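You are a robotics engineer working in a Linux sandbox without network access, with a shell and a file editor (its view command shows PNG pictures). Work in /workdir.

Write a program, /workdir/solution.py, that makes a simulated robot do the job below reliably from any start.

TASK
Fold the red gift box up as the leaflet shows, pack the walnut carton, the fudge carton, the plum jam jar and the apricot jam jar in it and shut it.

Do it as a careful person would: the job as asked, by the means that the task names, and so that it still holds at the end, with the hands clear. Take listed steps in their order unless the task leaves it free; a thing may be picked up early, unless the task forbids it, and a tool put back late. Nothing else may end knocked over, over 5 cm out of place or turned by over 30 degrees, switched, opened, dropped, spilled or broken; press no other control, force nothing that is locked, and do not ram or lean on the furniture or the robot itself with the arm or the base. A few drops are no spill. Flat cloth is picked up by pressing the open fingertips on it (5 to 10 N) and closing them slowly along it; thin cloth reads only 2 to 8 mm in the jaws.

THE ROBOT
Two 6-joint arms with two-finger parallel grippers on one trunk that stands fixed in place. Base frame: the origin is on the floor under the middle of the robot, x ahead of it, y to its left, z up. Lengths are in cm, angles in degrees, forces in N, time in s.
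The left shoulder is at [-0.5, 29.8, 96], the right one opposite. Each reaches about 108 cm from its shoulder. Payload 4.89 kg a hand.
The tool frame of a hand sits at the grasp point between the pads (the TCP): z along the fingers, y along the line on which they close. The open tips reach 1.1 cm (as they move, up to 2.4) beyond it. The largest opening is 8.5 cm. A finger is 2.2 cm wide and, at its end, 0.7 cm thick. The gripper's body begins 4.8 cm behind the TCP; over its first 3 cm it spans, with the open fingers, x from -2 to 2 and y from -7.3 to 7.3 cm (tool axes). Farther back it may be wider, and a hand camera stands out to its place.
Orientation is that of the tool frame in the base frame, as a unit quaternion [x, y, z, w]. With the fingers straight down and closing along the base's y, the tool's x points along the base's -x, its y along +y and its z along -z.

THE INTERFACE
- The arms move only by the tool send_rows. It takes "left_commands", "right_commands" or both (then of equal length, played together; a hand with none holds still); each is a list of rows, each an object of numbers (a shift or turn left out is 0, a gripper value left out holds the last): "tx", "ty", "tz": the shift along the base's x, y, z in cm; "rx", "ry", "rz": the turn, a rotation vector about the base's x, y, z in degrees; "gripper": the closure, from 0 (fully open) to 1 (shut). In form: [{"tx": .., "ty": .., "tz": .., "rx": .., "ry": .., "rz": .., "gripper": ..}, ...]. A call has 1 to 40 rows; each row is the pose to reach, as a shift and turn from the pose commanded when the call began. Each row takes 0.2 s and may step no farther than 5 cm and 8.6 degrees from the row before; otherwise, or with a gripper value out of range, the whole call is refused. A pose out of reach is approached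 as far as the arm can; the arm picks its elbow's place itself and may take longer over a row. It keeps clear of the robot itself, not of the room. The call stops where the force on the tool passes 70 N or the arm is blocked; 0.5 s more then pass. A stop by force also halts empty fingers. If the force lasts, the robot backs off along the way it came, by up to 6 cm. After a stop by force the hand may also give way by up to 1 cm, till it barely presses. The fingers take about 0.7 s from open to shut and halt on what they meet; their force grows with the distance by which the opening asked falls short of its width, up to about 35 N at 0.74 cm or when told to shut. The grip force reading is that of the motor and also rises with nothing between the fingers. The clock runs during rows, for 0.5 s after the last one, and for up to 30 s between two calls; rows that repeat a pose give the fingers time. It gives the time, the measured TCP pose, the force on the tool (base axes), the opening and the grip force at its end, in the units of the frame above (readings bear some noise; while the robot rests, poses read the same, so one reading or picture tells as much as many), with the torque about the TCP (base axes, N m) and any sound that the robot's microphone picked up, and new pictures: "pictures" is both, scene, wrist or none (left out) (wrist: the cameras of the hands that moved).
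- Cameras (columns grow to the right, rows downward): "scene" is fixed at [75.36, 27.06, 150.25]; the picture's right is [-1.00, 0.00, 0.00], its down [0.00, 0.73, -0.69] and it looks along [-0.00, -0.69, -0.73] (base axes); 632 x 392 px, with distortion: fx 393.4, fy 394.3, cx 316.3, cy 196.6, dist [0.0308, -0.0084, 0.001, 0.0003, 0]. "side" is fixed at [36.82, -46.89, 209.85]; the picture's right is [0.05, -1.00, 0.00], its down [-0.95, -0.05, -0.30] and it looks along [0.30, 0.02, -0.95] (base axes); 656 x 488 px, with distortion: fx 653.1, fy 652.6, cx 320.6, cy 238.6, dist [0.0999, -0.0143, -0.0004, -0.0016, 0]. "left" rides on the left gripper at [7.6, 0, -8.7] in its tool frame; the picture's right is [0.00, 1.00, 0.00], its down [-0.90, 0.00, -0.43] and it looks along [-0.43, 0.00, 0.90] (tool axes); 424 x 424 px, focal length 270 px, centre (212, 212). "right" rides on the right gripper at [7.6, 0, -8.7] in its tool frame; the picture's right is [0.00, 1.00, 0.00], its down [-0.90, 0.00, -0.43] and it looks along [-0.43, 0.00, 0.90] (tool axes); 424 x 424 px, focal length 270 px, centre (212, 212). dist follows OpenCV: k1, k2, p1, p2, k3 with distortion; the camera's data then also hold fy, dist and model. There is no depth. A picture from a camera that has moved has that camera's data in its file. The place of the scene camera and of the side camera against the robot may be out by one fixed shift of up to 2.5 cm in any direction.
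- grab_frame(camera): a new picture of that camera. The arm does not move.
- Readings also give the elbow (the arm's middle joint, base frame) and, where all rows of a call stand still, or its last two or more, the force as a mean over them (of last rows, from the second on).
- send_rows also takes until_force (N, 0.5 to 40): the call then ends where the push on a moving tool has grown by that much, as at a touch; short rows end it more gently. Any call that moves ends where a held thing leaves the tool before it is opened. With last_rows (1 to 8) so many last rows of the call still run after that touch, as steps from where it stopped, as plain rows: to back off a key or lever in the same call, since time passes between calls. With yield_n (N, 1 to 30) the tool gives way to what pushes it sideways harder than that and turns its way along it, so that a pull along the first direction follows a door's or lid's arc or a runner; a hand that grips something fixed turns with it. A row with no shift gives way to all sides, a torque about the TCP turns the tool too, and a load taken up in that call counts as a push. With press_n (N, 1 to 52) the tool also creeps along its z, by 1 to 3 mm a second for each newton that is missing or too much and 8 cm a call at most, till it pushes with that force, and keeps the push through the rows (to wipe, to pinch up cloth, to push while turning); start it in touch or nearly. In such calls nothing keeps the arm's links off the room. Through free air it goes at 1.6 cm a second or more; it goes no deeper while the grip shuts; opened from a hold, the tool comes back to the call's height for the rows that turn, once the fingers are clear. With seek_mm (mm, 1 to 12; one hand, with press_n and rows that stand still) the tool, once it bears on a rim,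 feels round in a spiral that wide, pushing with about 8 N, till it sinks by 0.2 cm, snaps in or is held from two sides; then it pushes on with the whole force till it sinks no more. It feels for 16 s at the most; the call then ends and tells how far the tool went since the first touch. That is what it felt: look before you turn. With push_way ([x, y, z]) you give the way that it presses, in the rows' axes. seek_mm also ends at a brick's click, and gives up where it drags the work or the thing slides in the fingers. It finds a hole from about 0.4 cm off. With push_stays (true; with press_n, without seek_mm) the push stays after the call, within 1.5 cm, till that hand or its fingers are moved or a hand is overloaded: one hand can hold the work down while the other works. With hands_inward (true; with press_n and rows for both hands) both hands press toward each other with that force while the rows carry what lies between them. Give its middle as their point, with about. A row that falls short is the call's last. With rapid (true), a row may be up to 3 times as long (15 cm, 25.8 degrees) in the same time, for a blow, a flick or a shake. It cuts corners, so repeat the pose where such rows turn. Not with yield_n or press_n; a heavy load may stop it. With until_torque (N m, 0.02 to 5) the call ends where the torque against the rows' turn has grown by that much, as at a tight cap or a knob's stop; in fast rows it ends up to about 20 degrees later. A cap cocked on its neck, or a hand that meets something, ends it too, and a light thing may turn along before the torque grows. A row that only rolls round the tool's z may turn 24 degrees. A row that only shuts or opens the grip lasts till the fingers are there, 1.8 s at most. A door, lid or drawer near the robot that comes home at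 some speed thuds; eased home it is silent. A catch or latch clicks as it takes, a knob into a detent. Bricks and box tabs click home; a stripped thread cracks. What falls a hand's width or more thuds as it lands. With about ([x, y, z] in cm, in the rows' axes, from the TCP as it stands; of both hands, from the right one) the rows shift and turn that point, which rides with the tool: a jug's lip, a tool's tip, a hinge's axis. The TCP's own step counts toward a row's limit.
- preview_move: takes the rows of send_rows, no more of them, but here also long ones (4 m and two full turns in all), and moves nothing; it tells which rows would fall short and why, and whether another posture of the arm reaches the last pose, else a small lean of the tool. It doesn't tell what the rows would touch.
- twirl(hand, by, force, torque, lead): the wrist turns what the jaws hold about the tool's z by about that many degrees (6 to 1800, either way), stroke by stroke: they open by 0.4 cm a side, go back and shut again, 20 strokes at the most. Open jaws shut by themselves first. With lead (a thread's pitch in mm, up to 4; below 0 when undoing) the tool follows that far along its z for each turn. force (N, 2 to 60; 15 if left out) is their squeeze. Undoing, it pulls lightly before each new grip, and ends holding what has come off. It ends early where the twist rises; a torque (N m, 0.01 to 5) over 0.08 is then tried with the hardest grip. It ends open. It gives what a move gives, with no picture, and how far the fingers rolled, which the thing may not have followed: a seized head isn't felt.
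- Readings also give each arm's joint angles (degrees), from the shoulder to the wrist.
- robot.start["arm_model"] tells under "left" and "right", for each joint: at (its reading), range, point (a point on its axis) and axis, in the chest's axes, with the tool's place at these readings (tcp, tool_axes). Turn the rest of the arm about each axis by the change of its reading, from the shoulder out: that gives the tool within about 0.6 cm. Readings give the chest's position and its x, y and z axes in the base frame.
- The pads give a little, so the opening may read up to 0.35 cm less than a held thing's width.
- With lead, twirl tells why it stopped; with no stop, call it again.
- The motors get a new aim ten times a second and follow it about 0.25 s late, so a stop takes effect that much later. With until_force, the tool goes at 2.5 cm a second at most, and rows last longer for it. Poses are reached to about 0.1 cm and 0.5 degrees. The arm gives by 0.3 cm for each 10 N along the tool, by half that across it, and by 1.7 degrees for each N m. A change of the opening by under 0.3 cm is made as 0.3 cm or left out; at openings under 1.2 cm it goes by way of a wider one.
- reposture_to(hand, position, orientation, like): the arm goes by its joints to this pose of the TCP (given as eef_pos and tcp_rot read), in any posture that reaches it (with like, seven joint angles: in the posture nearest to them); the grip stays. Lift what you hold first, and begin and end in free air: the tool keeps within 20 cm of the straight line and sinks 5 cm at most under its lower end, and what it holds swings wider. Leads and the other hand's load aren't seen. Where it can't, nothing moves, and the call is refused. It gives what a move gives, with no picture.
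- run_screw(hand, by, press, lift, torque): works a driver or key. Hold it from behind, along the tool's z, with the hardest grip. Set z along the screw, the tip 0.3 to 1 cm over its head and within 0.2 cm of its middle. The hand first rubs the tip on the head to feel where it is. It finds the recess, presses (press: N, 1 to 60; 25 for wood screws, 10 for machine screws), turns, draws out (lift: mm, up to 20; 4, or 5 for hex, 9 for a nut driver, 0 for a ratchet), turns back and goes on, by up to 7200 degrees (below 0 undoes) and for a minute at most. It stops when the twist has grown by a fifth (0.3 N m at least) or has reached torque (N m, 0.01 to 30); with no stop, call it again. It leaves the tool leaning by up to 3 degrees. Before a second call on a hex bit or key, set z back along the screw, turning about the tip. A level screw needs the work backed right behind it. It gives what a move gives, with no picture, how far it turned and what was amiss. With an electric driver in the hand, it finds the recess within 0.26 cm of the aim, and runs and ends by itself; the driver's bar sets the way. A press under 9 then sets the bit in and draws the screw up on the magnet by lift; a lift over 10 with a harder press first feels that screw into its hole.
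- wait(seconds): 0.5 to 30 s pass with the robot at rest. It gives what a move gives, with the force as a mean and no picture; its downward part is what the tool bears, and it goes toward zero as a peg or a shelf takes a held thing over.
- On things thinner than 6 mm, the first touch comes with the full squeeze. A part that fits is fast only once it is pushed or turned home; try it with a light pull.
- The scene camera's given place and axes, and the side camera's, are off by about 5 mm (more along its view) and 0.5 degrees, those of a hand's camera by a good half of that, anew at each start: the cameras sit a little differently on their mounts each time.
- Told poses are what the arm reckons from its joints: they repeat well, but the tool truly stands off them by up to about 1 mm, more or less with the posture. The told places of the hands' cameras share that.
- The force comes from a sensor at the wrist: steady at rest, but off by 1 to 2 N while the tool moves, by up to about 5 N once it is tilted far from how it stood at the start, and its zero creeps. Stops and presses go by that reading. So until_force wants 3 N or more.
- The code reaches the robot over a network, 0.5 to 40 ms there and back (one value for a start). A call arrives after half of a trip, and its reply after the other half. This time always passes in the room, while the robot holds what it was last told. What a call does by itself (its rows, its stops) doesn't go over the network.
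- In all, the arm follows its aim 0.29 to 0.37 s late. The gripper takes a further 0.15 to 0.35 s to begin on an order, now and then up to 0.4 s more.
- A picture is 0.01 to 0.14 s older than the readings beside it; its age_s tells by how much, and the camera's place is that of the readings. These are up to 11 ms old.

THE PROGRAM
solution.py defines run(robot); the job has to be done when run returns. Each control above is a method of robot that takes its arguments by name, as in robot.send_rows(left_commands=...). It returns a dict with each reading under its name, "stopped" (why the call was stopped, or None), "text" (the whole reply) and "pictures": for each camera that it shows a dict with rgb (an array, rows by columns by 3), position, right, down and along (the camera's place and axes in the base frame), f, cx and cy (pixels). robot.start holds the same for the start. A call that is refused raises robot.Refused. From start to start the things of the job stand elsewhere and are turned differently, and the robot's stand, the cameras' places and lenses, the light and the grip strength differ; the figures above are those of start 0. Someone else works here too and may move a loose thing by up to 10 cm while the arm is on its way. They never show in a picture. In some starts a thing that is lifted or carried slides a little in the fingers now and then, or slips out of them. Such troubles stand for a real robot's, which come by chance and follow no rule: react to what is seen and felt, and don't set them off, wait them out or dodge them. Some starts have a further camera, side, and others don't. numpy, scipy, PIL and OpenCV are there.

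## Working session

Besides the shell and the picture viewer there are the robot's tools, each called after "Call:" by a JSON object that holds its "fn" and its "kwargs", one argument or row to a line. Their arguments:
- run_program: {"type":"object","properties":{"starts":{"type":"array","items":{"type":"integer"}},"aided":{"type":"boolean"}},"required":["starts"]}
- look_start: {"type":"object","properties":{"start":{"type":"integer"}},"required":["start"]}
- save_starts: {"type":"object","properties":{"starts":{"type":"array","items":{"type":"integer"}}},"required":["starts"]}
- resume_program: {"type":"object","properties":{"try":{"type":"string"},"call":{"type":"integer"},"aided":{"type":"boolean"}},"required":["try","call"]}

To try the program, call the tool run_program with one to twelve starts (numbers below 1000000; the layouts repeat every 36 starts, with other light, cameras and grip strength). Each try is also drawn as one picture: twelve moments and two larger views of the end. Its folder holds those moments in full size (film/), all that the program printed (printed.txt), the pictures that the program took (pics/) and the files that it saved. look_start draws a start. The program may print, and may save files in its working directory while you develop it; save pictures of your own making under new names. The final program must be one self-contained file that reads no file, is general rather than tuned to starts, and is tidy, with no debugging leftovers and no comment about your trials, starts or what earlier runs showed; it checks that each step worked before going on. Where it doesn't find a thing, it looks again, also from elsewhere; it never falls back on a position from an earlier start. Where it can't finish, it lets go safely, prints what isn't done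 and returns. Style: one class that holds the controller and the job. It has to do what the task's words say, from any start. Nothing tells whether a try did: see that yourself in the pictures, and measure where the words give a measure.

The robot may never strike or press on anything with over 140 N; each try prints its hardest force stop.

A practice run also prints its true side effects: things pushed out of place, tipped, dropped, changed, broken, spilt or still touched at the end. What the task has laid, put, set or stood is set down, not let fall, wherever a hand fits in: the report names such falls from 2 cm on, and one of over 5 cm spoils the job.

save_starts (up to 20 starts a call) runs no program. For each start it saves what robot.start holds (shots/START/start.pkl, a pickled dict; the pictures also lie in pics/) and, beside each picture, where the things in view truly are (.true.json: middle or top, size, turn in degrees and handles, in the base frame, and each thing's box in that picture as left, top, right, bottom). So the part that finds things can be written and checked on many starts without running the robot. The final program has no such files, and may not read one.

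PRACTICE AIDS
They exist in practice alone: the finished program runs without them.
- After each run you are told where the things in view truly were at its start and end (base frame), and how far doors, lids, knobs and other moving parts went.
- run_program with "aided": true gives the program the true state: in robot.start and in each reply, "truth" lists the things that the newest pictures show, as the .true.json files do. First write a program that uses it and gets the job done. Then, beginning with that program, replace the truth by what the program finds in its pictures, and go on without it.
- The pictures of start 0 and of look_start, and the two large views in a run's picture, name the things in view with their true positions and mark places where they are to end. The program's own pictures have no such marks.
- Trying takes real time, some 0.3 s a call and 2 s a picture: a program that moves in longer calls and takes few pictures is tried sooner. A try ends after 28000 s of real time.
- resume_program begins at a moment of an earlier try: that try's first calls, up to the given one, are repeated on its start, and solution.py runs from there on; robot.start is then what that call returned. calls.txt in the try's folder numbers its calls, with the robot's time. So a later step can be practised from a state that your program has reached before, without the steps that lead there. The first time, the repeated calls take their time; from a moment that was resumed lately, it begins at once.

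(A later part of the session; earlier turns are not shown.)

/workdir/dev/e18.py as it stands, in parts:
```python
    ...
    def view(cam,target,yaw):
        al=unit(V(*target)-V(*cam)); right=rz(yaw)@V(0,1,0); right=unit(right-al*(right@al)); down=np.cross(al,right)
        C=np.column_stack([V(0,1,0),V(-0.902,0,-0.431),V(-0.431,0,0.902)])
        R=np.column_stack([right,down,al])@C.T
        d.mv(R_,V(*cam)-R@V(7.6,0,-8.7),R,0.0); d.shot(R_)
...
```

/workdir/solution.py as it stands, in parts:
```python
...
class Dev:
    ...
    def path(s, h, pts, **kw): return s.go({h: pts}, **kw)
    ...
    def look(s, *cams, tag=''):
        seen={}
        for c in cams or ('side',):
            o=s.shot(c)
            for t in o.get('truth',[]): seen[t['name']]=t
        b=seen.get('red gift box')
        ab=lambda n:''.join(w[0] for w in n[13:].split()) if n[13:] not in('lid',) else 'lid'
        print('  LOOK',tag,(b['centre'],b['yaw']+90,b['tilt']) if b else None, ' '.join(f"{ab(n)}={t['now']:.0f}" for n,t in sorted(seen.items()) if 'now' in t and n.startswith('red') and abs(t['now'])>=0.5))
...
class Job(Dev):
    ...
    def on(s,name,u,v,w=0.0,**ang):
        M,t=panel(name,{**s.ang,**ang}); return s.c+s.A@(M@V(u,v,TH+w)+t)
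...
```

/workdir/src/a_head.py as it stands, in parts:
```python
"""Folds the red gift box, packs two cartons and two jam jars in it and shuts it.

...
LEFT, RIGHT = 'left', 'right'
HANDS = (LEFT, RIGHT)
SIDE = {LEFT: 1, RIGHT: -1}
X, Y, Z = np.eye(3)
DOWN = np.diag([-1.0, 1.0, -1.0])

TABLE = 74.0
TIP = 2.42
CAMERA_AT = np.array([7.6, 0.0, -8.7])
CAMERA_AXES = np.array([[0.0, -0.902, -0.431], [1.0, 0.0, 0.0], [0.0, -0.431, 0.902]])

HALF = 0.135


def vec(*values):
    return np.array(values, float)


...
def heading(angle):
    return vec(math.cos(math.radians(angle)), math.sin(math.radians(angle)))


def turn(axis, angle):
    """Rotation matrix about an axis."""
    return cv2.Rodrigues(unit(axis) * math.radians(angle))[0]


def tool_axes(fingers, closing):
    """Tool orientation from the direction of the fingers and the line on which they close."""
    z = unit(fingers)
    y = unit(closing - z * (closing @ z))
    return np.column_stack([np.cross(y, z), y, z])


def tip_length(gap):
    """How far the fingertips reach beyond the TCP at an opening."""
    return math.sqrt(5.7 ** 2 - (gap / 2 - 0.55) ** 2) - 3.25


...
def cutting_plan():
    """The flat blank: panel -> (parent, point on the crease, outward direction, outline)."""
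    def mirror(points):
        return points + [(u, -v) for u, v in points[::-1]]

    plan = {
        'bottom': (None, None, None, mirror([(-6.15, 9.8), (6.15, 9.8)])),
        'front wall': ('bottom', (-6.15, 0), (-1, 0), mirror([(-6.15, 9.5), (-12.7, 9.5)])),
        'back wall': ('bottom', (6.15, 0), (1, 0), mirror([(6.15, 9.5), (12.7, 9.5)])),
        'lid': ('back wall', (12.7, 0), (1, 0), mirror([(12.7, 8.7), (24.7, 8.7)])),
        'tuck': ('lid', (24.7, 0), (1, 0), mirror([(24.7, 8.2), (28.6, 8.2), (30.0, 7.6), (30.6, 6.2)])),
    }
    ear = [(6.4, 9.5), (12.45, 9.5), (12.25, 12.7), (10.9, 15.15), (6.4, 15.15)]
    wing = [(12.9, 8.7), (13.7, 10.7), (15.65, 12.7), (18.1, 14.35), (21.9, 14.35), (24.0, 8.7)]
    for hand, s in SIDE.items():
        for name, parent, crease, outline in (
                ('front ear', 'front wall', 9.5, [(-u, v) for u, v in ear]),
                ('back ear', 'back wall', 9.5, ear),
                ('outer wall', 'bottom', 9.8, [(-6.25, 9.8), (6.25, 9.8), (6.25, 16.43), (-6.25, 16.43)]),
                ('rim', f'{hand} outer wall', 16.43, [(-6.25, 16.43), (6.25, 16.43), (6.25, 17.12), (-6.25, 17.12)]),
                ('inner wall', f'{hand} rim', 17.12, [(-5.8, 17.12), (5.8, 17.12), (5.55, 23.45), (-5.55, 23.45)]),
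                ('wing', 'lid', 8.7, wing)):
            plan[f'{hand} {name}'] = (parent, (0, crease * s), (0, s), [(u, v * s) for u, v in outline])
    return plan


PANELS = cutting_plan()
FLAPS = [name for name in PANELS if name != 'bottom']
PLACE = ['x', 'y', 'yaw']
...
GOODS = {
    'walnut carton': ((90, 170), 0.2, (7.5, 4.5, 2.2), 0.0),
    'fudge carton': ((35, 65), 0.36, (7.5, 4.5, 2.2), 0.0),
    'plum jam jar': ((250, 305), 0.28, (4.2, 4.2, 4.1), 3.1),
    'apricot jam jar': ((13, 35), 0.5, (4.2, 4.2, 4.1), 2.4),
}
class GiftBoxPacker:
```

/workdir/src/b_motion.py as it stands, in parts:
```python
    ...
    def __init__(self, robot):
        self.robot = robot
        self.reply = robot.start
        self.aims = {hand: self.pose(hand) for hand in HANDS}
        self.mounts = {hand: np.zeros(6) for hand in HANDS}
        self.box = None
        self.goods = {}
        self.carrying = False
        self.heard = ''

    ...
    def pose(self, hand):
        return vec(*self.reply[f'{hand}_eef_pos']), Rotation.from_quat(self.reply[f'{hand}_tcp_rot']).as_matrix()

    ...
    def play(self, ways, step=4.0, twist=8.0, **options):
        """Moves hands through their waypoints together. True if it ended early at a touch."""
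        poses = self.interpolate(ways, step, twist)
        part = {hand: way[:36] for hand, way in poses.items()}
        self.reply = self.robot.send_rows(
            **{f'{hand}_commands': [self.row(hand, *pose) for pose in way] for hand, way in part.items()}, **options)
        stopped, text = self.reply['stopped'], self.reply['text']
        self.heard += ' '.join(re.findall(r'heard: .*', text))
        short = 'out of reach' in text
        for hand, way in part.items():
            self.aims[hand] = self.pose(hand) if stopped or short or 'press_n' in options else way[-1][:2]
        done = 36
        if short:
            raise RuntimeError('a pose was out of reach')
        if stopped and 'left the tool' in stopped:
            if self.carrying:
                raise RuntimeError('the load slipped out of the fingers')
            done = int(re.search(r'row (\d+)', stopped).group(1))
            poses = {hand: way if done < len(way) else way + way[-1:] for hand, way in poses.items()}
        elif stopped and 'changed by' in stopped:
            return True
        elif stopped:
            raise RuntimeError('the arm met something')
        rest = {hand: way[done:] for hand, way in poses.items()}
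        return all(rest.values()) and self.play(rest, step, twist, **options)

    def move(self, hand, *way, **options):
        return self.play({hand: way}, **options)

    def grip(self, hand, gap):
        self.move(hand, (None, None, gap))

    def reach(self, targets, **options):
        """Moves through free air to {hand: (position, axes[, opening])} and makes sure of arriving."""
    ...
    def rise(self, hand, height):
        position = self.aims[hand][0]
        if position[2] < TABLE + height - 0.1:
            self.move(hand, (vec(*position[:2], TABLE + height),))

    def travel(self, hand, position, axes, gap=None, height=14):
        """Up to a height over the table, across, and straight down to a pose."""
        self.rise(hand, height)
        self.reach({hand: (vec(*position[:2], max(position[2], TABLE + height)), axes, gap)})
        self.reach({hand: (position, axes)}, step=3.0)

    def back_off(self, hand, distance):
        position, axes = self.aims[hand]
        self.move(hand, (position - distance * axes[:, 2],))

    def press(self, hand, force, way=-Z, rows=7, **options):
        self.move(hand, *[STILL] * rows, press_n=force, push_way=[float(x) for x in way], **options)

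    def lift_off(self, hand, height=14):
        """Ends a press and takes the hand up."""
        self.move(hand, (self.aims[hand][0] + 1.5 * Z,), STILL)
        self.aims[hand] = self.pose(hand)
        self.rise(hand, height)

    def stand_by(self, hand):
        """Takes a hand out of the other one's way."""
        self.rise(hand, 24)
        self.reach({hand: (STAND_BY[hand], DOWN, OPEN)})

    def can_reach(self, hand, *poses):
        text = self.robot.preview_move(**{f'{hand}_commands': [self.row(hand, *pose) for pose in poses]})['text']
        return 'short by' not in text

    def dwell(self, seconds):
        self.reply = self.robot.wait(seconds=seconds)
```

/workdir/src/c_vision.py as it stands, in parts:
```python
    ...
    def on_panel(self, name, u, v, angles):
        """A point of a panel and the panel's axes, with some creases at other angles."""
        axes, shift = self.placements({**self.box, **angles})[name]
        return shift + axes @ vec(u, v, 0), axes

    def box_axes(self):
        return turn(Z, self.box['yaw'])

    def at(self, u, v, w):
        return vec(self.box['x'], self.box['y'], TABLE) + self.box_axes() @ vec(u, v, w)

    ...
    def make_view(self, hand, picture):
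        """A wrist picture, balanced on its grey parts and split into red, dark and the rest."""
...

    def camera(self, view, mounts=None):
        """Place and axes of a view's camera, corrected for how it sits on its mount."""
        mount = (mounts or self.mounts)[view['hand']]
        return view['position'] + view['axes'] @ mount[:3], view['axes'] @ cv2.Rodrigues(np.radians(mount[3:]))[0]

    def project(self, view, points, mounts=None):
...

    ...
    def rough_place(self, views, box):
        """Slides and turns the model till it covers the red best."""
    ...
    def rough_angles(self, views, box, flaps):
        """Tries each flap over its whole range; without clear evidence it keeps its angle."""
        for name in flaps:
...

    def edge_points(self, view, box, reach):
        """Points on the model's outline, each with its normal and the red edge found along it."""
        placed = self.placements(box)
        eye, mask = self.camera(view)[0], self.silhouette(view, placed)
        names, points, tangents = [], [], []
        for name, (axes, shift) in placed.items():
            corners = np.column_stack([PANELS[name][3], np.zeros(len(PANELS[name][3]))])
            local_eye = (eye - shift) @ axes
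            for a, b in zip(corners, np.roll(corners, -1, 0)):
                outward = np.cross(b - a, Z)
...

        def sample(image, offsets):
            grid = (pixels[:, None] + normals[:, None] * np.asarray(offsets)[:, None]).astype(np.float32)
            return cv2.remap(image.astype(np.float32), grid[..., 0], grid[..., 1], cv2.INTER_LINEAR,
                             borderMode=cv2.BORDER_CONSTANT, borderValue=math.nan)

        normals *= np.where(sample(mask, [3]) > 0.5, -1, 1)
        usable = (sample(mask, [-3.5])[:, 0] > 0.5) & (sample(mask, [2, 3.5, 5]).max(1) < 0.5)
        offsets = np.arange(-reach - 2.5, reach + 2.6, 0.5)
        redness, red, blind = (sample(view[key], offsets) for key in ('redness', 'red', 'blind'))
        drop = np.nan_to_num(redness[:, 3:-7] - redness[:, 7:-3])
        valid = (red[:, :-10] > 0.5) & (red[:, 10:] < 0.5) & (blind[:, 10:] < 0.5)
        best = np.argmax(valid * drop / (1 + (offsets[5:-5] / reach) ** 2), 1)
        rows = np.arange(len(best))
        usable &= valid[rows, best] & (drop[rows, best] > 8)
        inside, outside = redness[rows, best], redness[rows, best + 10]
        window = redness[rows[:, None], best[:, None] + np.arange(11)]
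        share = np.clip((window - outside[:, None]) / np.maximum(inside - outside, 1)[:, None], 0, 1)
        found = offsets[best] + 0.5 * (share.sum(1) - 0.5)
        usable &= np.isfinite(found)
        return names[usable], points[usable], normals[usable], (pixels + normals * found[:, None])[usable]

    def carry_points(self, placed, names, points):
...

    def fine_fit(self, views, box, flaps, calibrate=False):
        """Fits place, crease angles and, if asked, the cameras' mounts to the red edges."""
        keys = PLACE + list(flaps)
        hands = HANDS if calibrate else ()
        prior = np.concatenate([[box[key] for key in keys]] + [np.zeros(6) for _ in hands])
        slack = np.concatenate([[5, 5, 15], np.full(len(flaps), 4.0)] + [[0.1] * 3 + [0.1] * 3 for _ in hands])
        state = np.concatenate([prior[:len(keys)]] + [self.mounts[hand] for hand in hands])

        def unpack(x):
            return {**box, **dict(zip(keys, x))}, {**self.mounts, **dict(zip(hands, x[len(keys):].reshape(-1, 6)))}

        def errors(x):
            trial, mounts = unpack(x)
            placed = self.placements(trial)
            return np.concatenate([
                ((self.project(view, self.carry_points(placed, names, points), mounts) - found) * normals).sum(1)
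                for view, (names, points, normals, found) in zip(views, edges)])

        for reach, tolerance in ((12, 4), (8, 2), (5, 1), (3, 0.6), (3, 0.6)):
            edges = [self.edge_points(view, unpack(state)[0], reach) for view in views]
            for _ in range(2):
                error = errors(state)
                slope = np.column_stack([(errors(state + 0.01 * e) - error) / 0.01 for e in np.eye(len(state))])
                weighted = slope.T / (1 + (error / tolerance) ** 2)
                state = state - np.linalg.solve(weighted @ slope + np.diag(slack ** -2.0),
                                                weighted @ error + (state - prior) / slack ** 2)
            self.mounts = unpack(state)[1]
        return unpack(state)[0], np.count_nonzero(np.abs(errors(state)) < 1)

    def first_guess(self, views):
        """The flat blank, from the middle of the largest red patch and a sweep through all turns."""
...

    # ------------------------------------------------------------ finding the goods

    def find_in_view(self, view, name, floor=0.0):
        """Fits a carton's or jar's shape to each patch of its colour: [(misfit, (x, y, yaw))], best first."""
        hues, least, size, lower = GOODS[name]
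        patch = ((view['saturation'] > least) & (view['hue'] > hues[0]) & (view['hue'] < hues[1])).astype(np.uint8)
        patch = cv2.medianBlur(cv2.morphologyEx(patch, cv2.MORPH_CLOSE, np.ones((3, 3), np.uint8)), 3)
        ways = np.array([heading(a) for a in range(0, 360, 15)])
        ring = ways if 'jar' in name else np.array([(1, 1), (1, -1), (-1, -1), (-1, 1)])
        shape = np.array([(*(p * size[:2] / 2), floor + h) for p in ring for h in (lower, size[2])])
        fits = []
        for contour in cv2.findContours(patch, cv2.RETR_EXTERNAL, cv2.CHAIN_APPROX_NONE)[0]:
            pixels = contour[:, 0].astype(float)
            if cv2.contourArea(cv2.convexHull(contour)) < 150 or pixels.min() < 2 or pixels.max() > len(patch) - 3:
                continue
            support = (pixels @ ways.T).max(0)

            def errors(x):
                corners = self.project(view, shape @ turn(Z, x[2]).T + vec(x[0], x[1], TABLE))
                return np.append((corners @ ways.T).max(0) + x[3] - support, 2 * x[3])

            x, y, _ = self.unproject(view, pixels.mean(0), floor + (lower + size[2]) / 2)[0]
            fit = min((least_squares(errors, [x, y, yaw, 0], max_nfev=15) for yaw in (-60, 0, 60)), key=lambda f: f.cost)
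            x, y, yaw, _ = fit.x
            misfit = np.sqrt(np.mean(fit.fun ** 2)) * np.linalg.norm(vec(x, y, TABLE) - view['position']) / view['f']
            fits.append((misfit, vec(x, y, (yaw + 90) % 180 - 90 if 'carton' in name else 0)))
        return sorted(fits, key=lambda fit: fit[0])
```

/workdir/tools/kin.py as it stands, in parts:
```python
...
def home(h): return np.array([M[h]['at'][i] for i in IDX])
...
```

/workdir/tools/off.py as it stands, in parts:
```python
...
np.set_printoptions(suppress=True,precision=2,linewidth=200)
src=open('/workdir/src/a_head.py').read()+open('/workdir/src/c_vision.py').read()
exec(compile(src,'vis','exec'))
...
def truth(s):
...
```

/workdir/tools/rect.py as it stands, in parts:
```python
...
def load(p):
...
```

```bash
cd /workdir && python3 - <<'E'
p='src/a_head.py'; s=open(p).read()
s=s.replace('''TABLE = 74.0
TIP = 2.42
CAMERA_AT = np.array([7.6, 0.0, -8.7])
CAMERA_AXES = np.array([[0.0, -0.902, -0.431], [1.0, 0.0, 0.0], [0.0, -0.431, 0.902]])

HALF = 0.135
''','''STILL = (None,)
OPEN, SHUT = 8.52, 0.0

TIP = 2.42                                  # the shut fingertips beyond the TCP
FINGER = 1.1                                # half a finger's width
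CAMERA_AT = np.array([7.6, 0.0, -8.7])      # a hand's camera in its tool frame
CAMERA_AXES = Rotation.from_euler('zy', [90, -25.5], degrees=True).as_matrix()

TABLE = 74.0
CARD = 0.27
HALF = CARD / 2
WORK_PLACE = dict(x=68.0, y=-23.0, yaw=0.0)  # where both arms reach all of the box
STAND_BY = {LEFT: np.array([55.0, 25.0, 104.0]), RIGHT: np.array([58.0, -55.0, 104.0])}
SHELF = [np.array([x, y], float) for y in (-78, -69) for x in (65, 74, 83)]  # spots for goods that are in the way

# Sights that cover the table: the camera's place, the point it looks at and its roll.
SURVEY = [
    ((66, -50, 116), (86, -52, TABLE), 0),
    ((78, -24, 116), (80, -42, TABLE), -75),
    ((66, -18, 114), (92, -12, TABLE), 0),
    ((68, -42, 116), (80, -15, TABLE), 75),
    ((68, -32, 116), (86, -32, TABLE), 0),
]
''')
open(p,'w').write(s)
p='src/c_vision.py'; s=open(p).read()
s=s.replace('''    def camera(self, view, mounts=None):''','''    def look(self, sights):
        """Takes the hands' cameras to {hand: (place, point to look at, roll)} and returns their views."""
        targets = {}
        for hand, (eye, target, roll) in sights.items():
            axes = tool_axes(vec(*target) - eye, turn(Z, roll) @ Y) @ turn(Z, 90) @ CAMERA_AXES.T
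            targets[hand] = (eye - axes @ CAMERA_AT, axes, OPEN)
            self.rise(hand, 22)
        self.reach(targets)
        return [self.snap(hand) for hand in sights]

    def snap(self, hand):
        return self.make_view(hand, self.robot.grab_frame(camera=hand)['pictures'][hand])

    def camera(self, view, mounts=None):''')
s=s.replace('''        """Points on the model's outline, each with its normal and the red edge found along it."""''','''        """Points on the model's outline with their normals, the red edges found there, and how many show."""''')
s=s.replace('''        offsets = np.arange(-reach''','''        showing = np.count_nonzero(usable & (sample(view['blind'], [-3, 3]).max(1) < 0.5))
        offsets = np.arange(-reach''')
s=s.replace('''(pixels + normals * found[:, None])[usable]
''','''(pixels + normals * found[:, None])[usable], showing
''')
s=s.replace("for view, (names, points, normals, found) in zip","for view, (names, points, normals, found, _) in zip")
s=s.replace('''        return unpack(state)[0], np.count_nonzero(np.abs(errors(state)) < 1)
''','''        close = np.split(np.abs(errors(state)) < 1.2, np.cumsum([len(edge[0]) for edge in edges])[:-1])
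        return unpack(state)[0], min((hits.sum() + 1) / (edge[4] + 10) for hits, edge in zip(close, edges))
''')
s=s.replace('''        """Fits place, crease angles and, if asked, the cameras' mounts to the red edges."""''','''        """Fits place, crease angles and, if asked, the cameras' mounts to the red edges.

        Also gives the share of the outline that agrees, in the view where it is least."""''')
s=s.replace('''    # ------------------------------------------------------------ finding the goods
''','''    def survey(self):
        """Finds the blank and the goods, and how the two cameras sit on their mounts."""
        for lift in (0, 3, 6):
            self.stand_by(RIGHT)
            views = self.look({LEFT: (vec(66, -8, 113 + lift), (82, -26, TABLE), 0)})
            self.stand_by(LEFT)
            for eye, target, roll in SURVEY:
                views += self.look({RIGHT: (vec(*eye) + lift * Z, target, roll)})
            self.mounts = {hand: np.zeros(6) for hand in HANDS}
            guess = self.first_guess(views[-1:]) or self.first_guess(views)
            if guess:
                self.box, agreement = self.fine_fit(views, self.rough_place(views, guess), [], calibrate=True)
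                if agreement > 0.65:
                    for name in GOODS:
                        if not self.spot(name, views[1:]):
                            self.search(name)
                    return
        raise RuntimeError('the flat box is not to be seen')

    def inspect(self, expected=None, hands=HANDS, eye=(-6, 20, 38)):
        """Looks at the box and brings its model up to date; expected holds the flaps that were worked on."""
        expected = expected or {}
        for attempt, offset in enumerate((vec(0, 0, 0), vec(-4, 2, 4), vec(3, -2, 6))):
            middle = self.at(0, 0, 0)
            views = self.look({hand: (middle + (eye + offset) * (1, SIDE[hand], 1),
                                      middle + vec(6, 0.15 * eye[1] * SIDE[hand], 0), 0) for hand in hands})
            box = {**self.box, **expected}
            for flaps in (expected, FLAPS if attempt else expected):
                box = self.rough_place(views, self.rough_angles(views, box, flaps))
            box, agreement = self.fine_fit(views, box, FLAPS)
            if agreement > 0.55:
                self.box = box
                return views
        raise RuntimeError('the box does not look as it should')

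    # ------------------------------------------------------------ finding the goods
''')
s=s.replace('''            fits.append((misfit,''','''            if 'jar' in name or self.shows_label(view, vec(x, y, TABLE + floor + size[2])):
                fits.append((misfit,''')
s+='''
    def shows_label(self, view, top):
        column, row = np.round(self.project(view, top)).astype(int)
        patch = np.s_[max(row - 4, 0):row + 5, max(column - 4, 0):column + 5]
        return np.count_nonzero((view['saturation'][patch] < 0.3) & ~view['blind'][patch]) > 50

    def spot(self, name, views, floor=0.0):
        """Notes where one of the goods lies if a view shows it."""
        fits = [fit for view in views for fit in self.find_in_view(view, name, floor) if fit[0] < 0.32]
        if fits:
            self.goods[name] = min(fits, key=lambda fit: fit[0])[1]
        return bool(fits)

    def search(self, name):
        """Looks for one of the goods round the place where it was last seen, then all over the table."""
        sights = list(SURVEY) + [((60, -62, 112), (76, -70, TABLE), 0), ((66, -8, 112), (78, 0, TABLE), 20)]
        if name in self.goods:
            sights.sort(key=lambda sight: np.linalg.norm(self.goods[name][:2] - sight[1][:2]))
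        for eye, target, roll in sights:
            if self.spot(name, self.look({RIGHT: (vec(*eye), target, roll)})):
                return
        raise RuntimeError(f'the {name} is not to be seen')
'''
open(p,'w').write(s)
E
cat > src/d_job.py <<'E'

    # ------------------------------------------------------------ trying and checking

    def ensure(self, what, action, done, tries=4):
        """Repeats an action till its check holds; after trouble it lets go and looks at the box anew."""
        trouble = 'the check failed'
        for _ in range(tries):
            try:
                action()
            except RuntimeError as error:
                trouble = error
                self.let_go()
                self.inspect(dict(self.angles()))
            if done():
                return
        raise RuntimeError(f'could not {what}: {trouble}')

    def angles(self):
        return {name: self.box[name] for name in FLAPS}

    def let_go(self):
        """Opens both hands a little and takes them up and apart."""
        self.carrying = False
        for hand in sorted(HANDS, key=lambda h: -self.pose(h)[0][2]):
            self.aims[hand] = self.pose(hand)
            try:
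                self.grip(hand, min(self.gap(hand) + 1.5, OPEN))
                self.lift_off(hand, 28)
                self.stand_by(hand)
            except RuntimeError:
                continue

    # ------------------------------------------------------------ moving the goods

    def grasp_pose(self, name, place, lean, floor=0.0):
        """The tool at goods that lie at (x, y, yaw), leaning about the line on which the jaws close."""
        axes = turn(Z, place[2]) @ turn(Y, -lean) @ DOWN
        tips = vec(*place[:2], TABLE + floor + (0.9 if 'carton' in name else 2.8))
        return tips - tip_length(4.3) * axes[:, 2], axes

    def least_lean(self, name):
        """How far the right hand has to lean to reach one of the goods."""
        place = self.goods[name]
        if 'jar' in name:
            place[2] = math.degrees(math.atan2(place[1] + 42, place[0])) if place[1] > -42 else 0
        for lean in (20, 27, 34, 41):
            position, axes = self.grasp_pose(name, place + (1, 0, 0), lean)
            if self.can_reach(RIGHT, (position + 12 * Z, axes), (position, axes)):
                return lean
        raise RuntimeError(f'the {name} is out of reach')

    def holds(self, name):
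        return abs(self.gap(RIGHT) - GOODS[name][2][1]) < 0.45

    def pick(self, name, height):
        """Looks at one of the goods from close by, takes it and returns the tool's lean."""
        for _ in range(6):
            lean, before = self.least_lean(name), self.goods[name].copy()
            position, axes = self.grasp_pose(name, before, lean)
            self.travel(RIGHT, position + 8 * Z - 3 * axes[:, 2], axes, OPEN, height)
            if not self.spot(name, [self.snap(RIGHT)]):
                self.search(name)
                continue
            if np.linalg.norm(self.goods[name][:2] - before[:2]) > 1.5:
                continue
            if 'jar' in name:
                self.goods[name][2] = before[2]
            position, axes = self.grasp_pose(name, self.goods[name], lean)
            self.reach({RIGHT: (position + 3.5 * Z, axes, 7.2)})
            if not self.move(RIGHT, (position,), until_force=6):
                self.grip(RIGHT, SHUT)
                if self.holds(name):
                    self.carrying = True
                    return lean
            self.grip(RIGHT, 7.2)
        raise RuntimeError(f'the {name} could not be gripped')

    def headroom(self, name, start, end):
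        """How high a load has to be carried to clear the other goods between two places."""
        way = [start[:2] + (end[:2] - start[:2]) * k for k in np.linspace(0, 1, 30)]
        return 1.2 + max([GOODS[other][2][2] for other, place in self.goods.items()
                          if other != name and np.linalg.norm(way - place[:2], axis=1).min() < 8] + [CARD])

    def carry(self, name, *way):
        self.move(RIGHT, *way, STILL, step=2.5, twist=6.0)
        if not self.holds(name):
            raise RuntimeError(f'the {name} slipped out of the fingers')

    def set_down(self, name, position, gap):
        """Lowers the load till it stands, and lets go of it."""
        self.carrying = False
        self.move(RIGHT, (position - 0.6 * Z,), until_force=4, step=0.4)
        if not self.holds(name):
            raise RuntimeError(f'the {name} slipped out of the fingers')
        self.grip(RIGHT, gap)
        self.lift_off(RIGHT, 10)

    def put_aside(self, name):
        lean = self.pick(name, 14)
        start = self.goods[name]
        others = [place[:2] for other, place in self.goods.items() if other != name]
        free = [spot for spot in SHELF if all(np.linalg.norm(spot - place) > 8.4 for place in others)]
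        spot = min(free, key=lambda s: self.headroom(name, start, s))
        lift = self.headroom(name, start, spot) * Z
        position, axes = self.grasp_pose(name, vec(*spot, 0), lean)
        self.carry(name, (self.aims[RIGHT][0] + lift,), (position + lift, axes), (position + 1.2 * Z,))
        self.set_down(name, position, 7.2)
        self.goods[name] = vec(*spot, 0)

    def in_the_way(self, name):
        x, y, _ = self.goods[name]
        return y > -66 and (x < 81 or y > -47.5)

    def clear_work_place(self):
        for name in reversed(GOODS):
            if self.in_the_way(name):
                self.ensure(f'put the {name} aside', lambda: self.put_aside(name), lambda: not self.in_the_way(name))

    # ------------------------------------------------------------ creasing the blank

    def off_place(self):
        return math.hypot(self.box['x'] - WORK_PLACE['x'], self.box['y'] - WORK_PLACE['y'])

    def slide_blank(self):
        """Draws the blank toward the work place under the open fingertips, which slip a little on it."""
        shift = vec(WORK_PLACE['x'] + 4.5 - self.box['x'], WORK_PLACE['y'] - 1 - self.box['y'], 0)
        stroke = shift * min(1.25, 9 / np.linalg.norm(shift))
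        start = self.at(1, 0, CARD + tip_length(OPEN) + 0.4) - stroke * 0.15
        self.travel(RIGHT, start, self.box_axes() @ DOWN, OPEN)
        self.press(RIGHT, 8, rows=5)
        self.move(RIGHT, (self.aims[RIGHT][0] + stroke,), step=0.8, press_n=8, push_way=[0, 0, -1])
        self.lift_off(RIGHT)
        self.box.update(x=self.box['x'] + 0.8 * stroke[0], y=self.box['y'] + 0.8 * stroke[1])
        self.inspect(hands=[RIGHT], eye=(-6, 6, 40))

    def hold(self, hand, u, v, tilt=25, gap=4.3, force=45):
        """Presses the blank on the table, the hand leaning to its own side, and keeps the push."""
        axes = self.box_axes() @ turn(X, -tilt * SIDE[hand]) @ turn(Z, -90 * SIDE[hand]) @ DOWN
        tips = self.at(u, v * SIDE[hand], CARD + 0.4 + FINGER * math.sin(math.radians(tilt)))
        self.travel(hand, tips - tip_length(gap) * axes[:, 2], axes, gap, 19)
        self.press(hand, force, push_stays=True)

    def pry(self, hand, flap, u, v, radius, end, dwell=0):
        """Lifts a flat flap by the friction of a finger's side on its edge, then pushes it on from below."""
        outward = self.box_axes() @ vec(*PANELS[flap][2], 0)
        edge = self.at(u, v, TIP)
        self.travel(hand, edge + (FINGER + 0.6) * outward, tool_axes(-Z, np.cross(outward, Z)), SHUT)
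        flat = self.box[flap] < 8
        if flat:
            self.press(hand, 14, -outward, 8)
        start = self.aims[hand][0] if flat else edge + (FINGER - 0.2) * outward

        def arc(angle, bite):
            along, up = (radius - bite) * heading(angle)
            return start + (along - radius) * outward + up * Z

        lift = [(4, 0.06), (10, 0.15), (17, 0.25), (24, 0.3), (30, 0.3), (30, 0.3), (30, -0.8), (12, -0.8), (1, -0.8)]
        push = [(1, -0.8), (1, 0.1), (1, 0.1), (8, 0.2), (16, 0.25), (24, 0.3), (32, 0.3)]
        way = [arc(*point) for point in lift * flat + push]
        way += list(np.linspace(way[-1], arc(end, 0.3 if end < 60 else 1.2), 2 if end < 60 else 5)[1:])
        self.move(hand, *[(point,) for point in way])
        if dwell:
            self.dwell(dwell)
        self.move(hand, (way[-1] + (1.5 if end < 60 else 4.5) * outward,))
        self.lift_off(hand)

    def lift_front_wall(self):
        self.hold(LEFT, 3, 3.5, tilt=45)
        self.pry(RIGHT, 'front wall', -12.7, 3.5, 6.55, 102, dwell=1)
        self.lift_off(LEFT)
        self.inspect({'front wall': 55})

    def front_pinch(self, angle, v):
        tips, panel = self.on_panel('front wall', -10.0, v, {'front wall': angle})
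        axes = tool_axes(panel[:, 0], -panel[:, 2])
        return tips - TIP * axes[:, 2], axes

    def take_front_wall(self, v):
        """Pinches the front wall with the right hand and stands it up."""
        now = max(self.box['front wall'], 45)
        position, axes = self.front_pinch(now, v)
        self.travel(RIGHT, position - 4 * axes[:, 2], axes, 4.3, 18)
        self.move(RIGHT, (position,), STILL)
        self.grip(RIGHT, SHUT)
        if not 0.12 < self.gap(RIGHT) < 0.7:
            raise RuntimeError('the front wall is not between the fingers')
        self.move(RIGHT, *[self.front_pinch(a, v) for a in np.linspace(now, 88, 5)[1:]])

    def square_up(self):
        """Takes the blank to the work place by its front wall and sets that crease."""
        self.stand_by(LEFT)
        self.take_front_wall(-3)
        self.box.update(WORK_PLACE)
        self.move(RIGHT, self.front_pinch(90, -3), step=1.5, twist=3.0)
        self.move(RIGHT, *[self.front_pinch(a, -3) for a in (97, 105)])
        self.dwell(7)
        self.move(RIGHT, *[self.front_pinch(a, -3) for a in (90, 80, 70, 60)])
        self.grip(RIGHT, 3.4)
        self.back_off(RIGHT, 4)
        self.inspect({'front wall': 60})

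    def lift_inner_wall(self, hand):
        self.hold(OTHER[hand], 0.5, 3.5)
        self.pry(hand, f'{hand} inner wall', 0, 23.45 * SIDE[hand], 6.33, 45)
        self.lift_off(OTHER[hand])
        self.inspect({f'{hand} inner wall': 15})

    def fold_back_ear(self, hand):
        self.hold(OTHER[hand], 8.6, 3, tilt=30)
        self.pry(hand, f'{hand} back ear', 8.6, 15.15 * SIDE[hand], 5.65, 102, dwell=6)
        self.lift_off(OTHER[hand])
        self.inspect({f'{hand} back ear': 62})

    def fold_front_ear(self, hand):
        """Sweeps a fingertip from outside round the ear, which stands off the table with the front wall."""
        self.hold(OTHER[hand], 1, 3.5)
        way = [self.at(u, v * SIDE[hand], 3.6 + TIP)
               for u, v in ((-12.5, 13.5), (-7, 13.5), (-4.5, 12.5), (-3.5, 11), (-3.5, 10.1), (-3.5, 14))]
        self.travel(hand, way[0], self.box_axes() @ turn(Z, -45 * SIDE[hand]) @ DOWN, SHUT)
        self.move(hand, *[(point,) for point in way[1:-1]], step=1.5)
        self.dwell(6)
        self.move(hand, (way[-1],))
        self.lift_off(hand)
        self.lift_off(OTHER[hand])
        self.inspect({f'{hand} front ear': 59})

    def draw_back_wall(self, hand, angles, gap, lean, inset=0.0):
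        """Draws the back wall up with a fingertip that sweeps along the upper edge of its ear."""
        way = []
        for angle in np.linspace(*angles, int((angles[1] - angles[0]) / 8)):
            forward, up = heading(np.interp(angle, [60, 110], [0, lean]))
            fingers, closing = vec(up, 0, -forward), vec(forward, 0, up)
            u, w = vec(6.15, HALF) + 6.55 * heading(angle)
            v = (10.75 - np.interp(angle, [65, 105], [0, inset])) * SIDE[hand]
            place = vec(u, v, w) - tip_length(gap) * fingers + (-gap / 2 if gap else 0.47) * closing
            way.append((self.at(*place), self.box_axes() @ tool_axes(fingers, closing * SIDE[hand])))
        self.travel(hand, *way[0], gap, 16)
        self.move(hand, *way[1:])

    def crease_back_wall(self):
        self.hold(LEFT, -1.5, 2, gap=0.8, force=40)
        self.draw_back_wall(RIGHT, (8 + min(self.box['back wall'], 35), 112), SHUT, 20)
        self.dwell(8)
        self.move(RIGHT, (self.aims[RIGHT][0] + vec(-1, -1, 4),))
        self.move(RIGHT, (self.aims[RIGHT][0] + vec(-2, -6, 6),))
        self.lift_off(LEFT, 19)
        self.inspect({'back wall': 38})

    def side_pose(self, hand, slope, tips, gap, u=0.0):
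        """The tool pointing inward and down across a side wall; tips is (outward, up)."""
        axes = self.box_axes() @ turn(X, -SIDE[hand] * (90 - slope)) @ DOWN
        return self.at(u, tips[0] * SIDE[hand], tips[1]) - tip_length(gap) * axes[:, 2], axes, gap

    def side_wall_point(self, outer, rim, inner, depth):
        """(outward, up) of a point on the inner wall, given the three creases of a side."""
        return vec(9.8, HALF) + 6.63 * heading(outer) + 0.69 * heading(outer + rim) + depth * heading(outer + rim + inner)

    def crease_outer_wall(self, hand):
        """Gets a finger under the lifted inner wall, takes it loosely and leads the whole side upright."""
        def scoop(v, w):
            return self.side_pose(hand, 45, vec(v, w) + 2.15 * heading(135), 4.3)

        def lead(angle, gap=1.3):
            tips = self.side_wall_point(angle, 7, 17, 3) + 0.6 * heading(angle + 100)
            return self.side_pose(hand, np.interp(angle, [23, 100], [45, 100]), tips, gap)

        self.hold(OTHER[hand], -1.2, 2.5, tilt=25 if hand == RIGHT else 12, gap=0.8, force=40)
        now = self.box[f'{hand} outer wall']
        if now < 8:
            now = 23
            tips = self.side_wall_point(now, 5, 17, 3)
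            self.travel(hand, *scoop(24, 0.55))
            self.move(hand, scoop(22, 0.55), scoop(21.2, 1.5), self.side_pose(hand, 45, tips, 4.3), step=1.5)
        else:
            position, axes, gap = lead(now, 4.3)
            self.travel(hand, position - 5 * axes[:, 2], axes, gap, 22)
            self.move(hand, (position,), step=1.5)
        self.move(hand, (None, None, 1.3), STILL, STILL)
        self.move(hand, *[lead(a) for a in np.linspace(now + 7, 99, 8)])
        self.dwell(9)
        self.move(hand, lead(85), lead(72), lead(60), (None, None, 3.0))
        self.back_off(hand, 5)
        self.rise(hand, 20)
        self.lift_off(OTHER[hand], 20)
        self.inspect({f'{hand} outer wall': 53})

    def crease(self, flap, least, action, *args):
        self.ensure(f'crease the {flap}', lambda: action(*args), lambda: self.box[flap] > least)

    def crease_blank(self):
        """Brings the blank to the work place and bends each crease, so that the walls go up together."""
        if self.off_place() > 7:
            self.ensure('draw the blank closer', self.slide_blank, lambda: self.off_place() < 7, 6)
        self.crease('front wall', 35, self.lift_front_wall)
        self.ensure('square up the blank', self.square_up, lambda: self.off_place() < 1.5 and self.box['front wall'] > 52)
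        for hand in HANDS:
            self.crease(f'{hand} inner wall', 9, self.lift_inner_wall, hand)
            self.crease(f'{hand} back ear', 52, self.fold_back_ear, hand)
            self.crease(f'{hand} front ear', 50, self.fold_front_ear, hand)
        self.crease('back wall', 28, self.crease_back_wall)
        for hand in (RIGHT, LEFT):
            self.crease(f'{hand} outer wall', 46, self.crease_outer_wall, hand)

    # ------------------------------------------------------------ making the tray

    def stand_walls_up(self):
        """Stands front and back wall up; the left hand ends pressing on their two left ears."""
        self.take_front_wall(-5.5)
        self.draw_back_wall(LEFT, (self.box['back wall'] + 7, 116), 7.0, 0, inset=1.25)
        self.press(LEFT, 20, push_stays=True)
        self.grip(RIGHT, 2.5)
        self.rise(RIGHT, 20)

    def book_pose(self, hand, outer, rim, inner, depth):
        """The jaws astride a side wall's rim, one tip on the outer wall and one on the inner."""
        inside = self.side_wall_point(outer, rim, inner, depth) + HALF * heading(outer + rim + inner - 90)
        outside = vec(9.8, HALF) + 5.2 * heading(outer) + HALF * heading(outer - 90)
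        across = inside - outside
        slope, gap = math.degrees(math.atan2(across[1], across[0])) % 360 - 90, np.linalg.norm(across)
        if slope < 25:
            slope, gap = 25, 5.3
        elif slope > 90:
            slope, gap = 90, -across[0]
        return self.side_pose(hand, slope, inside - gap / 2 * heading(slope + 90), gap, u=1.5)

    def roll_side(self, hand):
        """Shuts a side wall over its ears like a book, then presses the rim till the tabs click."""
        way = [self.book_pose(hand, *creases) for creases in (
            (30, 3, 18, 4.0), (50, 5, 20, 4.5), (65, 15, 28, 5.2), (72, 22, 34, 5.5), (78, 30, 40, 5.6),
            (84, 35, 48, 5.6), (88, 40, 55, 5.6), (90, 47, 61, 5.6), (91, 54, 68, 5.6), (91, 61, 75, 5.6),
            (91, 68, 82, 5.5), (91, 74, 90, 5.3), (91, 78, 96, 5.0))]
        position, axes, gap = way[0]
        self.travel(hand, position + self.box_axes() @ Y * 4 * SIDE[hand], axes, gap, 18)
        self.heard = ''
        self.move(hand, *way, step=1.0, twist=5.0)
        axes = self.box_axes() @ turn(Y, -35) @ DOWN
        self.move(hand, (self.at(1.5, 9.47 * SIDE[hand], 3.4) - TIP * axes[:, 2], axes), (None, None, SHUT), STILL)
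        self.press(hand, 50, rows=14)
        if self.heard.count('click') < 2:
            raise RuntimeError(f'the tabs of the {hand} wall did not click')
        self.box.update({f'{hand} {part}': 90 for part in ('front ear', 'back ear', 'outer wall', 'rim', 'inner wall')})

    def make_tray(self):
        self.stand_walls_up()
        self.box.update({'front wall': 89, 'back wall': 88, 'left front ear': 86, 'left back ear': 86})
        self.roll_side(RIGHT)
        self.lift_off(LEFT, 20)
        self.inspect({'left outer wall': 43}, [LEFT])
        self.roll_side(LEFT)
        for hand in HANDS:
            self.grip(hand, 2.1)
            self.lift_off(hand, 20)
        self.inspect({'front wall': 90, 'back wall': 90}, eye=(-12, 20, 40))
        if any(abs(self.box[wall] - 90) > 8 for wall in ('front wall', 'back wall', 'left outer wall', 'right outer wall')):
            raise RuntimeError('the walls do not stand upright')

    # ------------------------------------------------------------ packing

    def in_box(self, name):
        """(u, v) of one of the goods."""
        return (self.box_axes().T @ (vec(*self.goods[name][:2], TABLE) - self.at(0, 0, 0)))[:2]

    def put_in(self, name, u, v):
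        """Sets one of the goods down in the box; a carton is then pushed to its wall, where the hand has no room."""
        if self.least_lean(name) > 20:
            self.put_aside(name)
        gate = self.at(-2, -24, 0)
        self.travel(RIGHT, gate + 16 * Z, self.box_axes() @ turn(Y, -20) @ DOWN, OPEN, 22)
        lean = self.pick(name, 14)
        lift = self.headroom(name, self.goods[name], gate) * Z
        outside, axes = self.grasp_pose(name, vec(*gate[:2], self.box['yaw']), lean)
        drop = np.clip(v, -2.3, 2.3)
        inside, _ = self.grasp_pose(name, vec(*self.at(u, drop, 0)[:2], self.box['yaw']), lean, CARD)
        self.carry(name, (self.aims[RIGHT][0] + lift,), (outside + lift, axes))
        self.carry(name, (outside + 9 * Z,), (inside + 9 * Z,), (inside + 2.5 * Z,))
        self.set_down(name, inside, GOODS[name][2][1] + 0.9)
        if drop != v:
            def tips(across, w):
                return (self.at(u, across * np.sign(v), w) - TIP * axes[:, 2], axes, SHUT)
            self.move(RIGHT, tips(-1.2, 6), STILL, tips(-1.2, 1.3), tips(abs(v) - 3.1, 1.3), tips(1, 1.3), step=1.5)
        self.move(RIGHT, (self.at(-5, 0, 16),))
        views = self.inspect(hands=[RIGHT], eye=(-7, 0, 34))
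        for packed in [*self.packed, name]:
            if not self.spot(packed, views, CARD):
                raise RuntimeError(f'the {packed} is not seen in the box')

    def is_packed(self, name):
        u, v = self.in_box(name)
        return abs(u) < 4 and abs(v) < 6.2

    def pack(self):
        self.stand_by(LEFT)
        for name, (u, v) in zip(GOODS, ((0.4, 5.2), (0.4, -5.2), (2.8, 0), (-2.0, 0))):
            self.ensure(f'pack the {name}', lambda: self.put_in(name, u, v), lambda: self.is_packed(name))
            self.packed.append(name)

    # ------------------------------------------------------------ shutting

    def crease_tuck(self):
        """Bends the tuck flap forward with the end of the shut fingers on its upper edge."""
        def on_edge(angle, sink=0.0):
            axes = self.box_axes() @ turn(Y, -0.24 * angle) @ DOWN
            return self.on_panel('tuck', 30.7, -3, {'tuck': angle})[0] - (TIP - sink) * axes[:, 2], axes

        now = self.box['tuck']
        position, axes = on_edge(now)
        self.travel(RIGHT, position + Z, axes, SHUT, 29)
        if not self.move(RIGHT, (position - 0.6 * Z,), until_force=3, step=0.4):
            raise RuntimeError('the edge of the tuck flap was not felt')
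        self.move(RIGHT, *[on_edge(now + a, sink) for a, sink in ((8, 0.25), (16, 0.25), (24, 0.2), (32, 0.1))], step=0.6)
        self.move(RIGHT, *[on_edge(a) for a in np.linspace(min(now + 40, 104), 104, 9)])
        self.dwell(7)
        self.move(RIGHT, on_edge(90), on_edge(75), on_edge(60), on_edge(60, -4))
        self.inspect({'tuck': 61}, eye=(-12, 20, 40))

    def wing_pose(self, hand, wing, lid, back=0.0):
        """The tool at a wing's front corner, slanted so that it passes under the tuck flap."""
        tips, panel = self.on_panel(f'{hand} wing', 20.0, 12.2 * SIDE[hand], {f'{hand} wing': wing, 'lid': lid})
        axes = tool_axes(-panel @ vec(*heading(33 * SIDE[hand]), 0), -SIDE[hand] * panel[:, 2])
        return tips - (TIP + back) * axes[:, 2], axes

    def start_wings(self):
        """Folds both wings in and lowers the lid by them till they are between the side walls."""
        lid, wings = self.box['lid'], {hand: self.box[f'{hand} wing'] for hand in HANDS}
        for hand in HANDS:
            self.travel(hand, *self.wing_pose(hand, wings[hand], lid, 5), 4.3, 28)
        self.play({hand: [self.wing_pose(hand, wings[hand], lid), STILL] for hand in HANDS})
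        self.play({hand: [(None, None, SHUT)] for hand in HANDS})
        if not all(0.12 < self.gap(hand) < 0.7 for hand in HANDS):
            raise RuntimeError('a wing is not between the fingers')
        self.play({hand: [self.wing_pose(hand, a, lid) for a in np.linspace(wings[hand], 96, 13)] for hand in HANDS})
        if self.play({hand: [self.wing_pose(hand, 96, a) for a in np.linspace(lid, 48, 13)] for hand in HANDS},
                     until_force=15):
            raise RuntimeError('the wings caught on the side walls')
        self.dwell(7)
        self.play({hand: [(None, None, 1.7), self.wing_pose(hand, 96, 48, 4)] for hand in HANDS})
        for hand in HANDS:
            position, axes = self.aims[hand]
            aside = self.box_axes() @ Y * SIDE[hand]
            steeper = turn(self.box_axes() @ Y, 12) @ axes
            self.move(hand, (position + 3 * aside,), (position + 9 * aside + Z, steeper), (position + 12 * aside + 12 * Z,))
        self.box.update({'lid': 48, 'left wing': 88, 'right wing': 88})
        self.inspect({'lid': 48}, eye=(-12, 20, 40))

    def lid_pose(self, lid, tuck, depth=4.0, lean=None, gap=None):
        """The jaws astride the lid's front crease, one tip on the lid and one on the tuck flap."""
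        crease = vec(6.15, 6.55 + HALF) + 12 * heading(lid + 90)
        upper = crease - 2.5 * heading(lid + 90) + HALF * heading(lid)
        lower = crease + depth * heading(lid + tuck + 90) + HALF * heading(lid + tuck)
        if lean is None:
            lean, gap = math.degrees(math.atan2(*(upper - lower)[::-1])), np.linalg.norm(upper - lower)
        forward, up = heading(lean)
        axes = self.box_axes() @ tool_axes(vec(up, 0, -forward), -vec(forward, 0, up))
        u, w = upper - gap / 2 * heading(lean)
        return self.at(u, -3, w) - tip_length(gap) * axes[:, 2], axes, gap

    def shut_lid(self):
        """The left hand holds the box by its rim; the right one curls the tuck flap in and presses the lid home."""
        axes = self.box_axes() @ turn(X, -20) @ turn(Z, -90) @ DOWN
        self.travel(LEFT, self.at(-3.5, 13, 12) - TIP * axes[:, 2], axes, SHUT, 22)
        self.reach({LEFT: (self.at(-3.5, 10.4, 7.1) - TIP * axes[:, 2], axes)}, step=2.0)
        self.press(LEFT, 30, rows=8, push_stays=True)
        self.travel(RIGHT, *self.lid_pose(25, 60, lean=0, gap=8.4), 27)
        for way, twist in (
                ([self.lid_pose(a, 60, lean=0, gap=8.4) for a in (30, 40, 50)], 8.0),
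                ([self.lid_pose(50 + k, a) for k, a in enumerate((55, 65, 75, 85, 95, 102, 108))], 4.0),
                ([self.lid_pose(60, 108), self.lid_pose(64, 108, 3.6), self.lid_pose(68, 106, 3.0)], 3.0),
                ([self.lid_pose(a, 90, lean=20, gap=g) for a, g in ((68, 6), (68, 7), (75, 7), (82, 7), (89, 7))], 4.0)):
            if self.move(RIGHT, *way, twist=twist, until_force=18):
                raise RuntimeError('the lid caught on the way')
        self.dwell(8)
        self.rise(RIGHT, 18)
        self.lift_off(LEFT, 18)
        self.box.update(tuck=92)
        self.inspect({'lid': 88}, eye=(-12, 20, 40))

    def shut(self):
        self.crease('tuck', 48, self.crease_tuck)
        self.ensure('fold the wings in', self.start_wings, lambda: self.box['lid'] > 36)
        self.ensure('shut the lid', self.shut_lid, lambda: self.box['lid'] + self.box['back wall'] > 173)

    # ------------------------------------------------------------ the job

    def run(self):
        steps = [
            ('finding the things', self.survey),
            ('clearing the work place', self.clear_work_place),
            ('creasing the box', self.crease_blank),
            ('folding the box up', self.make_tray),
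            ('packing', self.pack),
            ('shutting the box', self.shut),
        ]
        for index, (_, step) in enumerate(steps):
            try:
                step()
            except (RuntimeError, self.robot.Refused) as error:
                self.let_go()
                print(f'Stopped: {error}. Not done: {", ".join(name for name, _ in steps[index:])}.')
                return
        for hand in HANDS:
            self.stand_by(hand)
        print('The gift box is folded, packed and shut.')


def run(robot):
    GiftBoxPacker(robot).run()
E
sed -i "s/^SIDE = {LEFT: 1, RIGHT: -1}/SIDE = {LEFT: 1, RIGHT: -1}\nOTHER = {LEFT: RIGHT, RIGHT: LEFT}/" src/a_head.py
sed -i "s/^        self.goods = {}/        self.goods = {}\n        self.packed = []/" src/b_motion.py
cat > src/z_debug.py <<'E'


import pickle, sys, time, traceback
np.set_printoptions(suppress=True, precision=2, linewidth=200)
_AB = lambda n: 'lid' if n == 'lid' else ''.join(w[0] for w in n.replace('wall top', 'rim').replace('lid wing', 'wing').replace('tuck flap','tuck').split())


class Spy:
    def __init__(s, r):
        s._r = r; s.start = r.start; s.Refused = r.Refused; s.n = 0; s.t = 0; s.truth = {}; s.fresh = {}; s.f = open('log.txt', 'w')
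    def log(s, *a):
        print(f'#{s.n} {s.t:.0f}s', *a, file=s.f, flush=True)
    def __getattr__(s, n):
        def f(**k):
            o = getattr(s._r, n)(**k); s.n += 1; s.t = o.get('time', s.t)
            for t in o.get('truth', []) or []:
                s.truth[t['name']] = s.fresh[t['name']] = t
            if n in ('send_rows', 'wait'):
                ex = [l for l in o['text'].split('\n') if l.strip() and not re.match(r'(stops so far|time|left_|right_|chest|left joints|right joints|stopped)', l)]
                hs = [h for h in HANDS if h + '_commands' in k]
                opt = {a: b for a, b in k.items() if 'commands' not in a and a != 'push_way'}
                s.log('  .', opt or '', *[f"{h[0]}[{len(k[h+'_commands'])}] {vec(*o[h+'_eef_pos'])} F{vec(*o[h+'_contact_force']).round(1)} g{o[h+'_finger_gap']}" for h in hs],
                      'STOP ' + o['stopped'][:90] if o['stopped'] else '', *['TEXT ' + l[:200] for l in ex])
            return o
        return f


def _wrap(name):
    inner = getattr(GiftBoxPacker, name)
    def f(self, *a, **k):
        r = self.robot
        if name not in ('inspect', 'spot', 'fine_fit'):
            r.log('>', name, *[x for x in a if isinstance(x, (str, int, float))])
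            r.states[r.n] = pickle.dumps({x: getattr(self, x) for x in vars(self) if x not in ('robot', 'reply', 'aims')}); pickle.dump(r.states, open('states.pkl', 'wb'))
        if name == 'inspect': r.fresh = {}
        try:
            o = inner(self, *a, **k)
        except RuntimeError as e:
            if not getattr(e, 'told', 0):
                r.log('!!', name, e); print(f'#{r.n} !!', name, *[x for x in a if isinstance(x, str)], e); e.told = 1
            raise
        if name == 'fine_fit': r.agree = o[1]; r.fit = o[0]
        if name in ('inspect', 'survey'):
            T = {_AB(n[13:]): t['now'] for n, t in r.fresh.items() if n.startswith('red') and 'now' in t}; b = r.fresh.get('red gift box')
            r.log('SEE', f'{r.agree:.2f}', vec(*[self.box[x] for x in PLACE]), (b['centre'][:2], b['yaw'] + 90) if b else '',
                  *[f"{_AB(n)}={self.box[n]:.0f}" + (f"/{T[_AB(n)]:.0f}" if _AB(n) in T else '') for n in FLAPS if abs(self.box[n]) > 3 or abs(T.get(_AB(n), 0)) > 3])
            if name == 'survey': r.log('mounts', self.mounts)
        if name == 'spot':
            t = r.truth.get(a[0]); r.log('SPOT', a[0], o and self.goods[a[0]], (t['centre'], (t['yaw'] + 180) % 180 - 90, t['tilt']) if t else '')
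        return o
    setattr(GiftBoxPacker, name, f)


for _n in ('survey inspect spot fine_fit search put_aside pick slide_blank lift_front_wall square_up lift_inner_wall fold_back_ear fold_front_ear '
           'crease_back_wall crease_outer_wall stand_walls_up roll_side put_in crease_tuck start_wings shut_lid let_go '
           'clear_work_place crease_blank make_tray pack shut').split() + list(globals().get('EXTRA', [])):
    if hasattr(GiftBoxPacker, _n): _wrap(_n)


def run(robot):
    r = Spy(robot); r.states = {}
    g = GiftBoxPacker(r)
    if 'RESUME' in globals():
        r.n = RESUME['call']; vars(g).update(pickle.loads(RESUME['state'])); exec(RESUME['code'], {**globals(), 'g': g, 'r': r})
    else:
        g.run()
E
cat > tools/build.py <<'E'
"""build.py [final] | build.py resume RUN CALL 'code'"""
import sys,pickle,py_compile
S=lambda n:open(f'/workdir/src/{n}.py').read()
src=''.join(S(n) for n in('a_head','b_motion','c_vision','d_job'))
if sys.argv[1:2]==['resume']:
    st=pickle.load(open(f'/workdir/runs/{sys.argv[2]}/states.pkl','rb')); c=int(sys.argv[3])
    src+=f"\nRESUME={dict(call=c,state=st[max(k for k in st if k<=c)],code=sys.argv[4])!r}\n"
if sys.argv[1:2]!=['final']: src+=S('z_debug')
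open('/workdir/solution.py','w').write(src); py_compile.compile('/workdir/solution.py',doraise=True)
E
python3 tools/build.py && python3 - <<'E'
import sys; sys.path.insert(0,'/workdir')
from solution import *
print(CAMERA_AXES)
a=tool_axes(vec(20,0,-42),Y)@turn(Z,90); print(a, a@CAMERA_AXES.T)
import re,glob,json
print(sorted({t['name'] for f in glob.glob('/workdir/shots/*/pics/*.true.json') for t in json.load(open(f))['things']}))
E
```

```text
[[ 0.   -0.9  -0.43]
 [ 1.    0.    0.  ]
 [ 0.   -0.43  0.9 ]]
[[-0.    0.9   0.43]
 [ 1.    0.    0.  ]
 [-0.    0.43 -0.9 ]] [[-1.  0. -0.]
 [ 0.  1.  0.]
 [ 0.  0. -1.]]
['airlock body', 'airlock cap', 'airlock float', 'airlock holder', 'apricot jam jar', 'fudge carton', 'jar lid', 'plum jam jar', 'red gift box', 'red gift box front wall', 'red gift box inside', 'red gift box left front ear', 'red gift box left inner wall', 'red gift box left outer wall', 'red gift box left wall top', 'red gift box right back ear', 'red gift box right front ear', 'red gift box right inner wall', 'red gift box right outer wall', 'red gift box right wall top', 'sauerkraut jar', 'stoneware weight', 'walnut carton']
```

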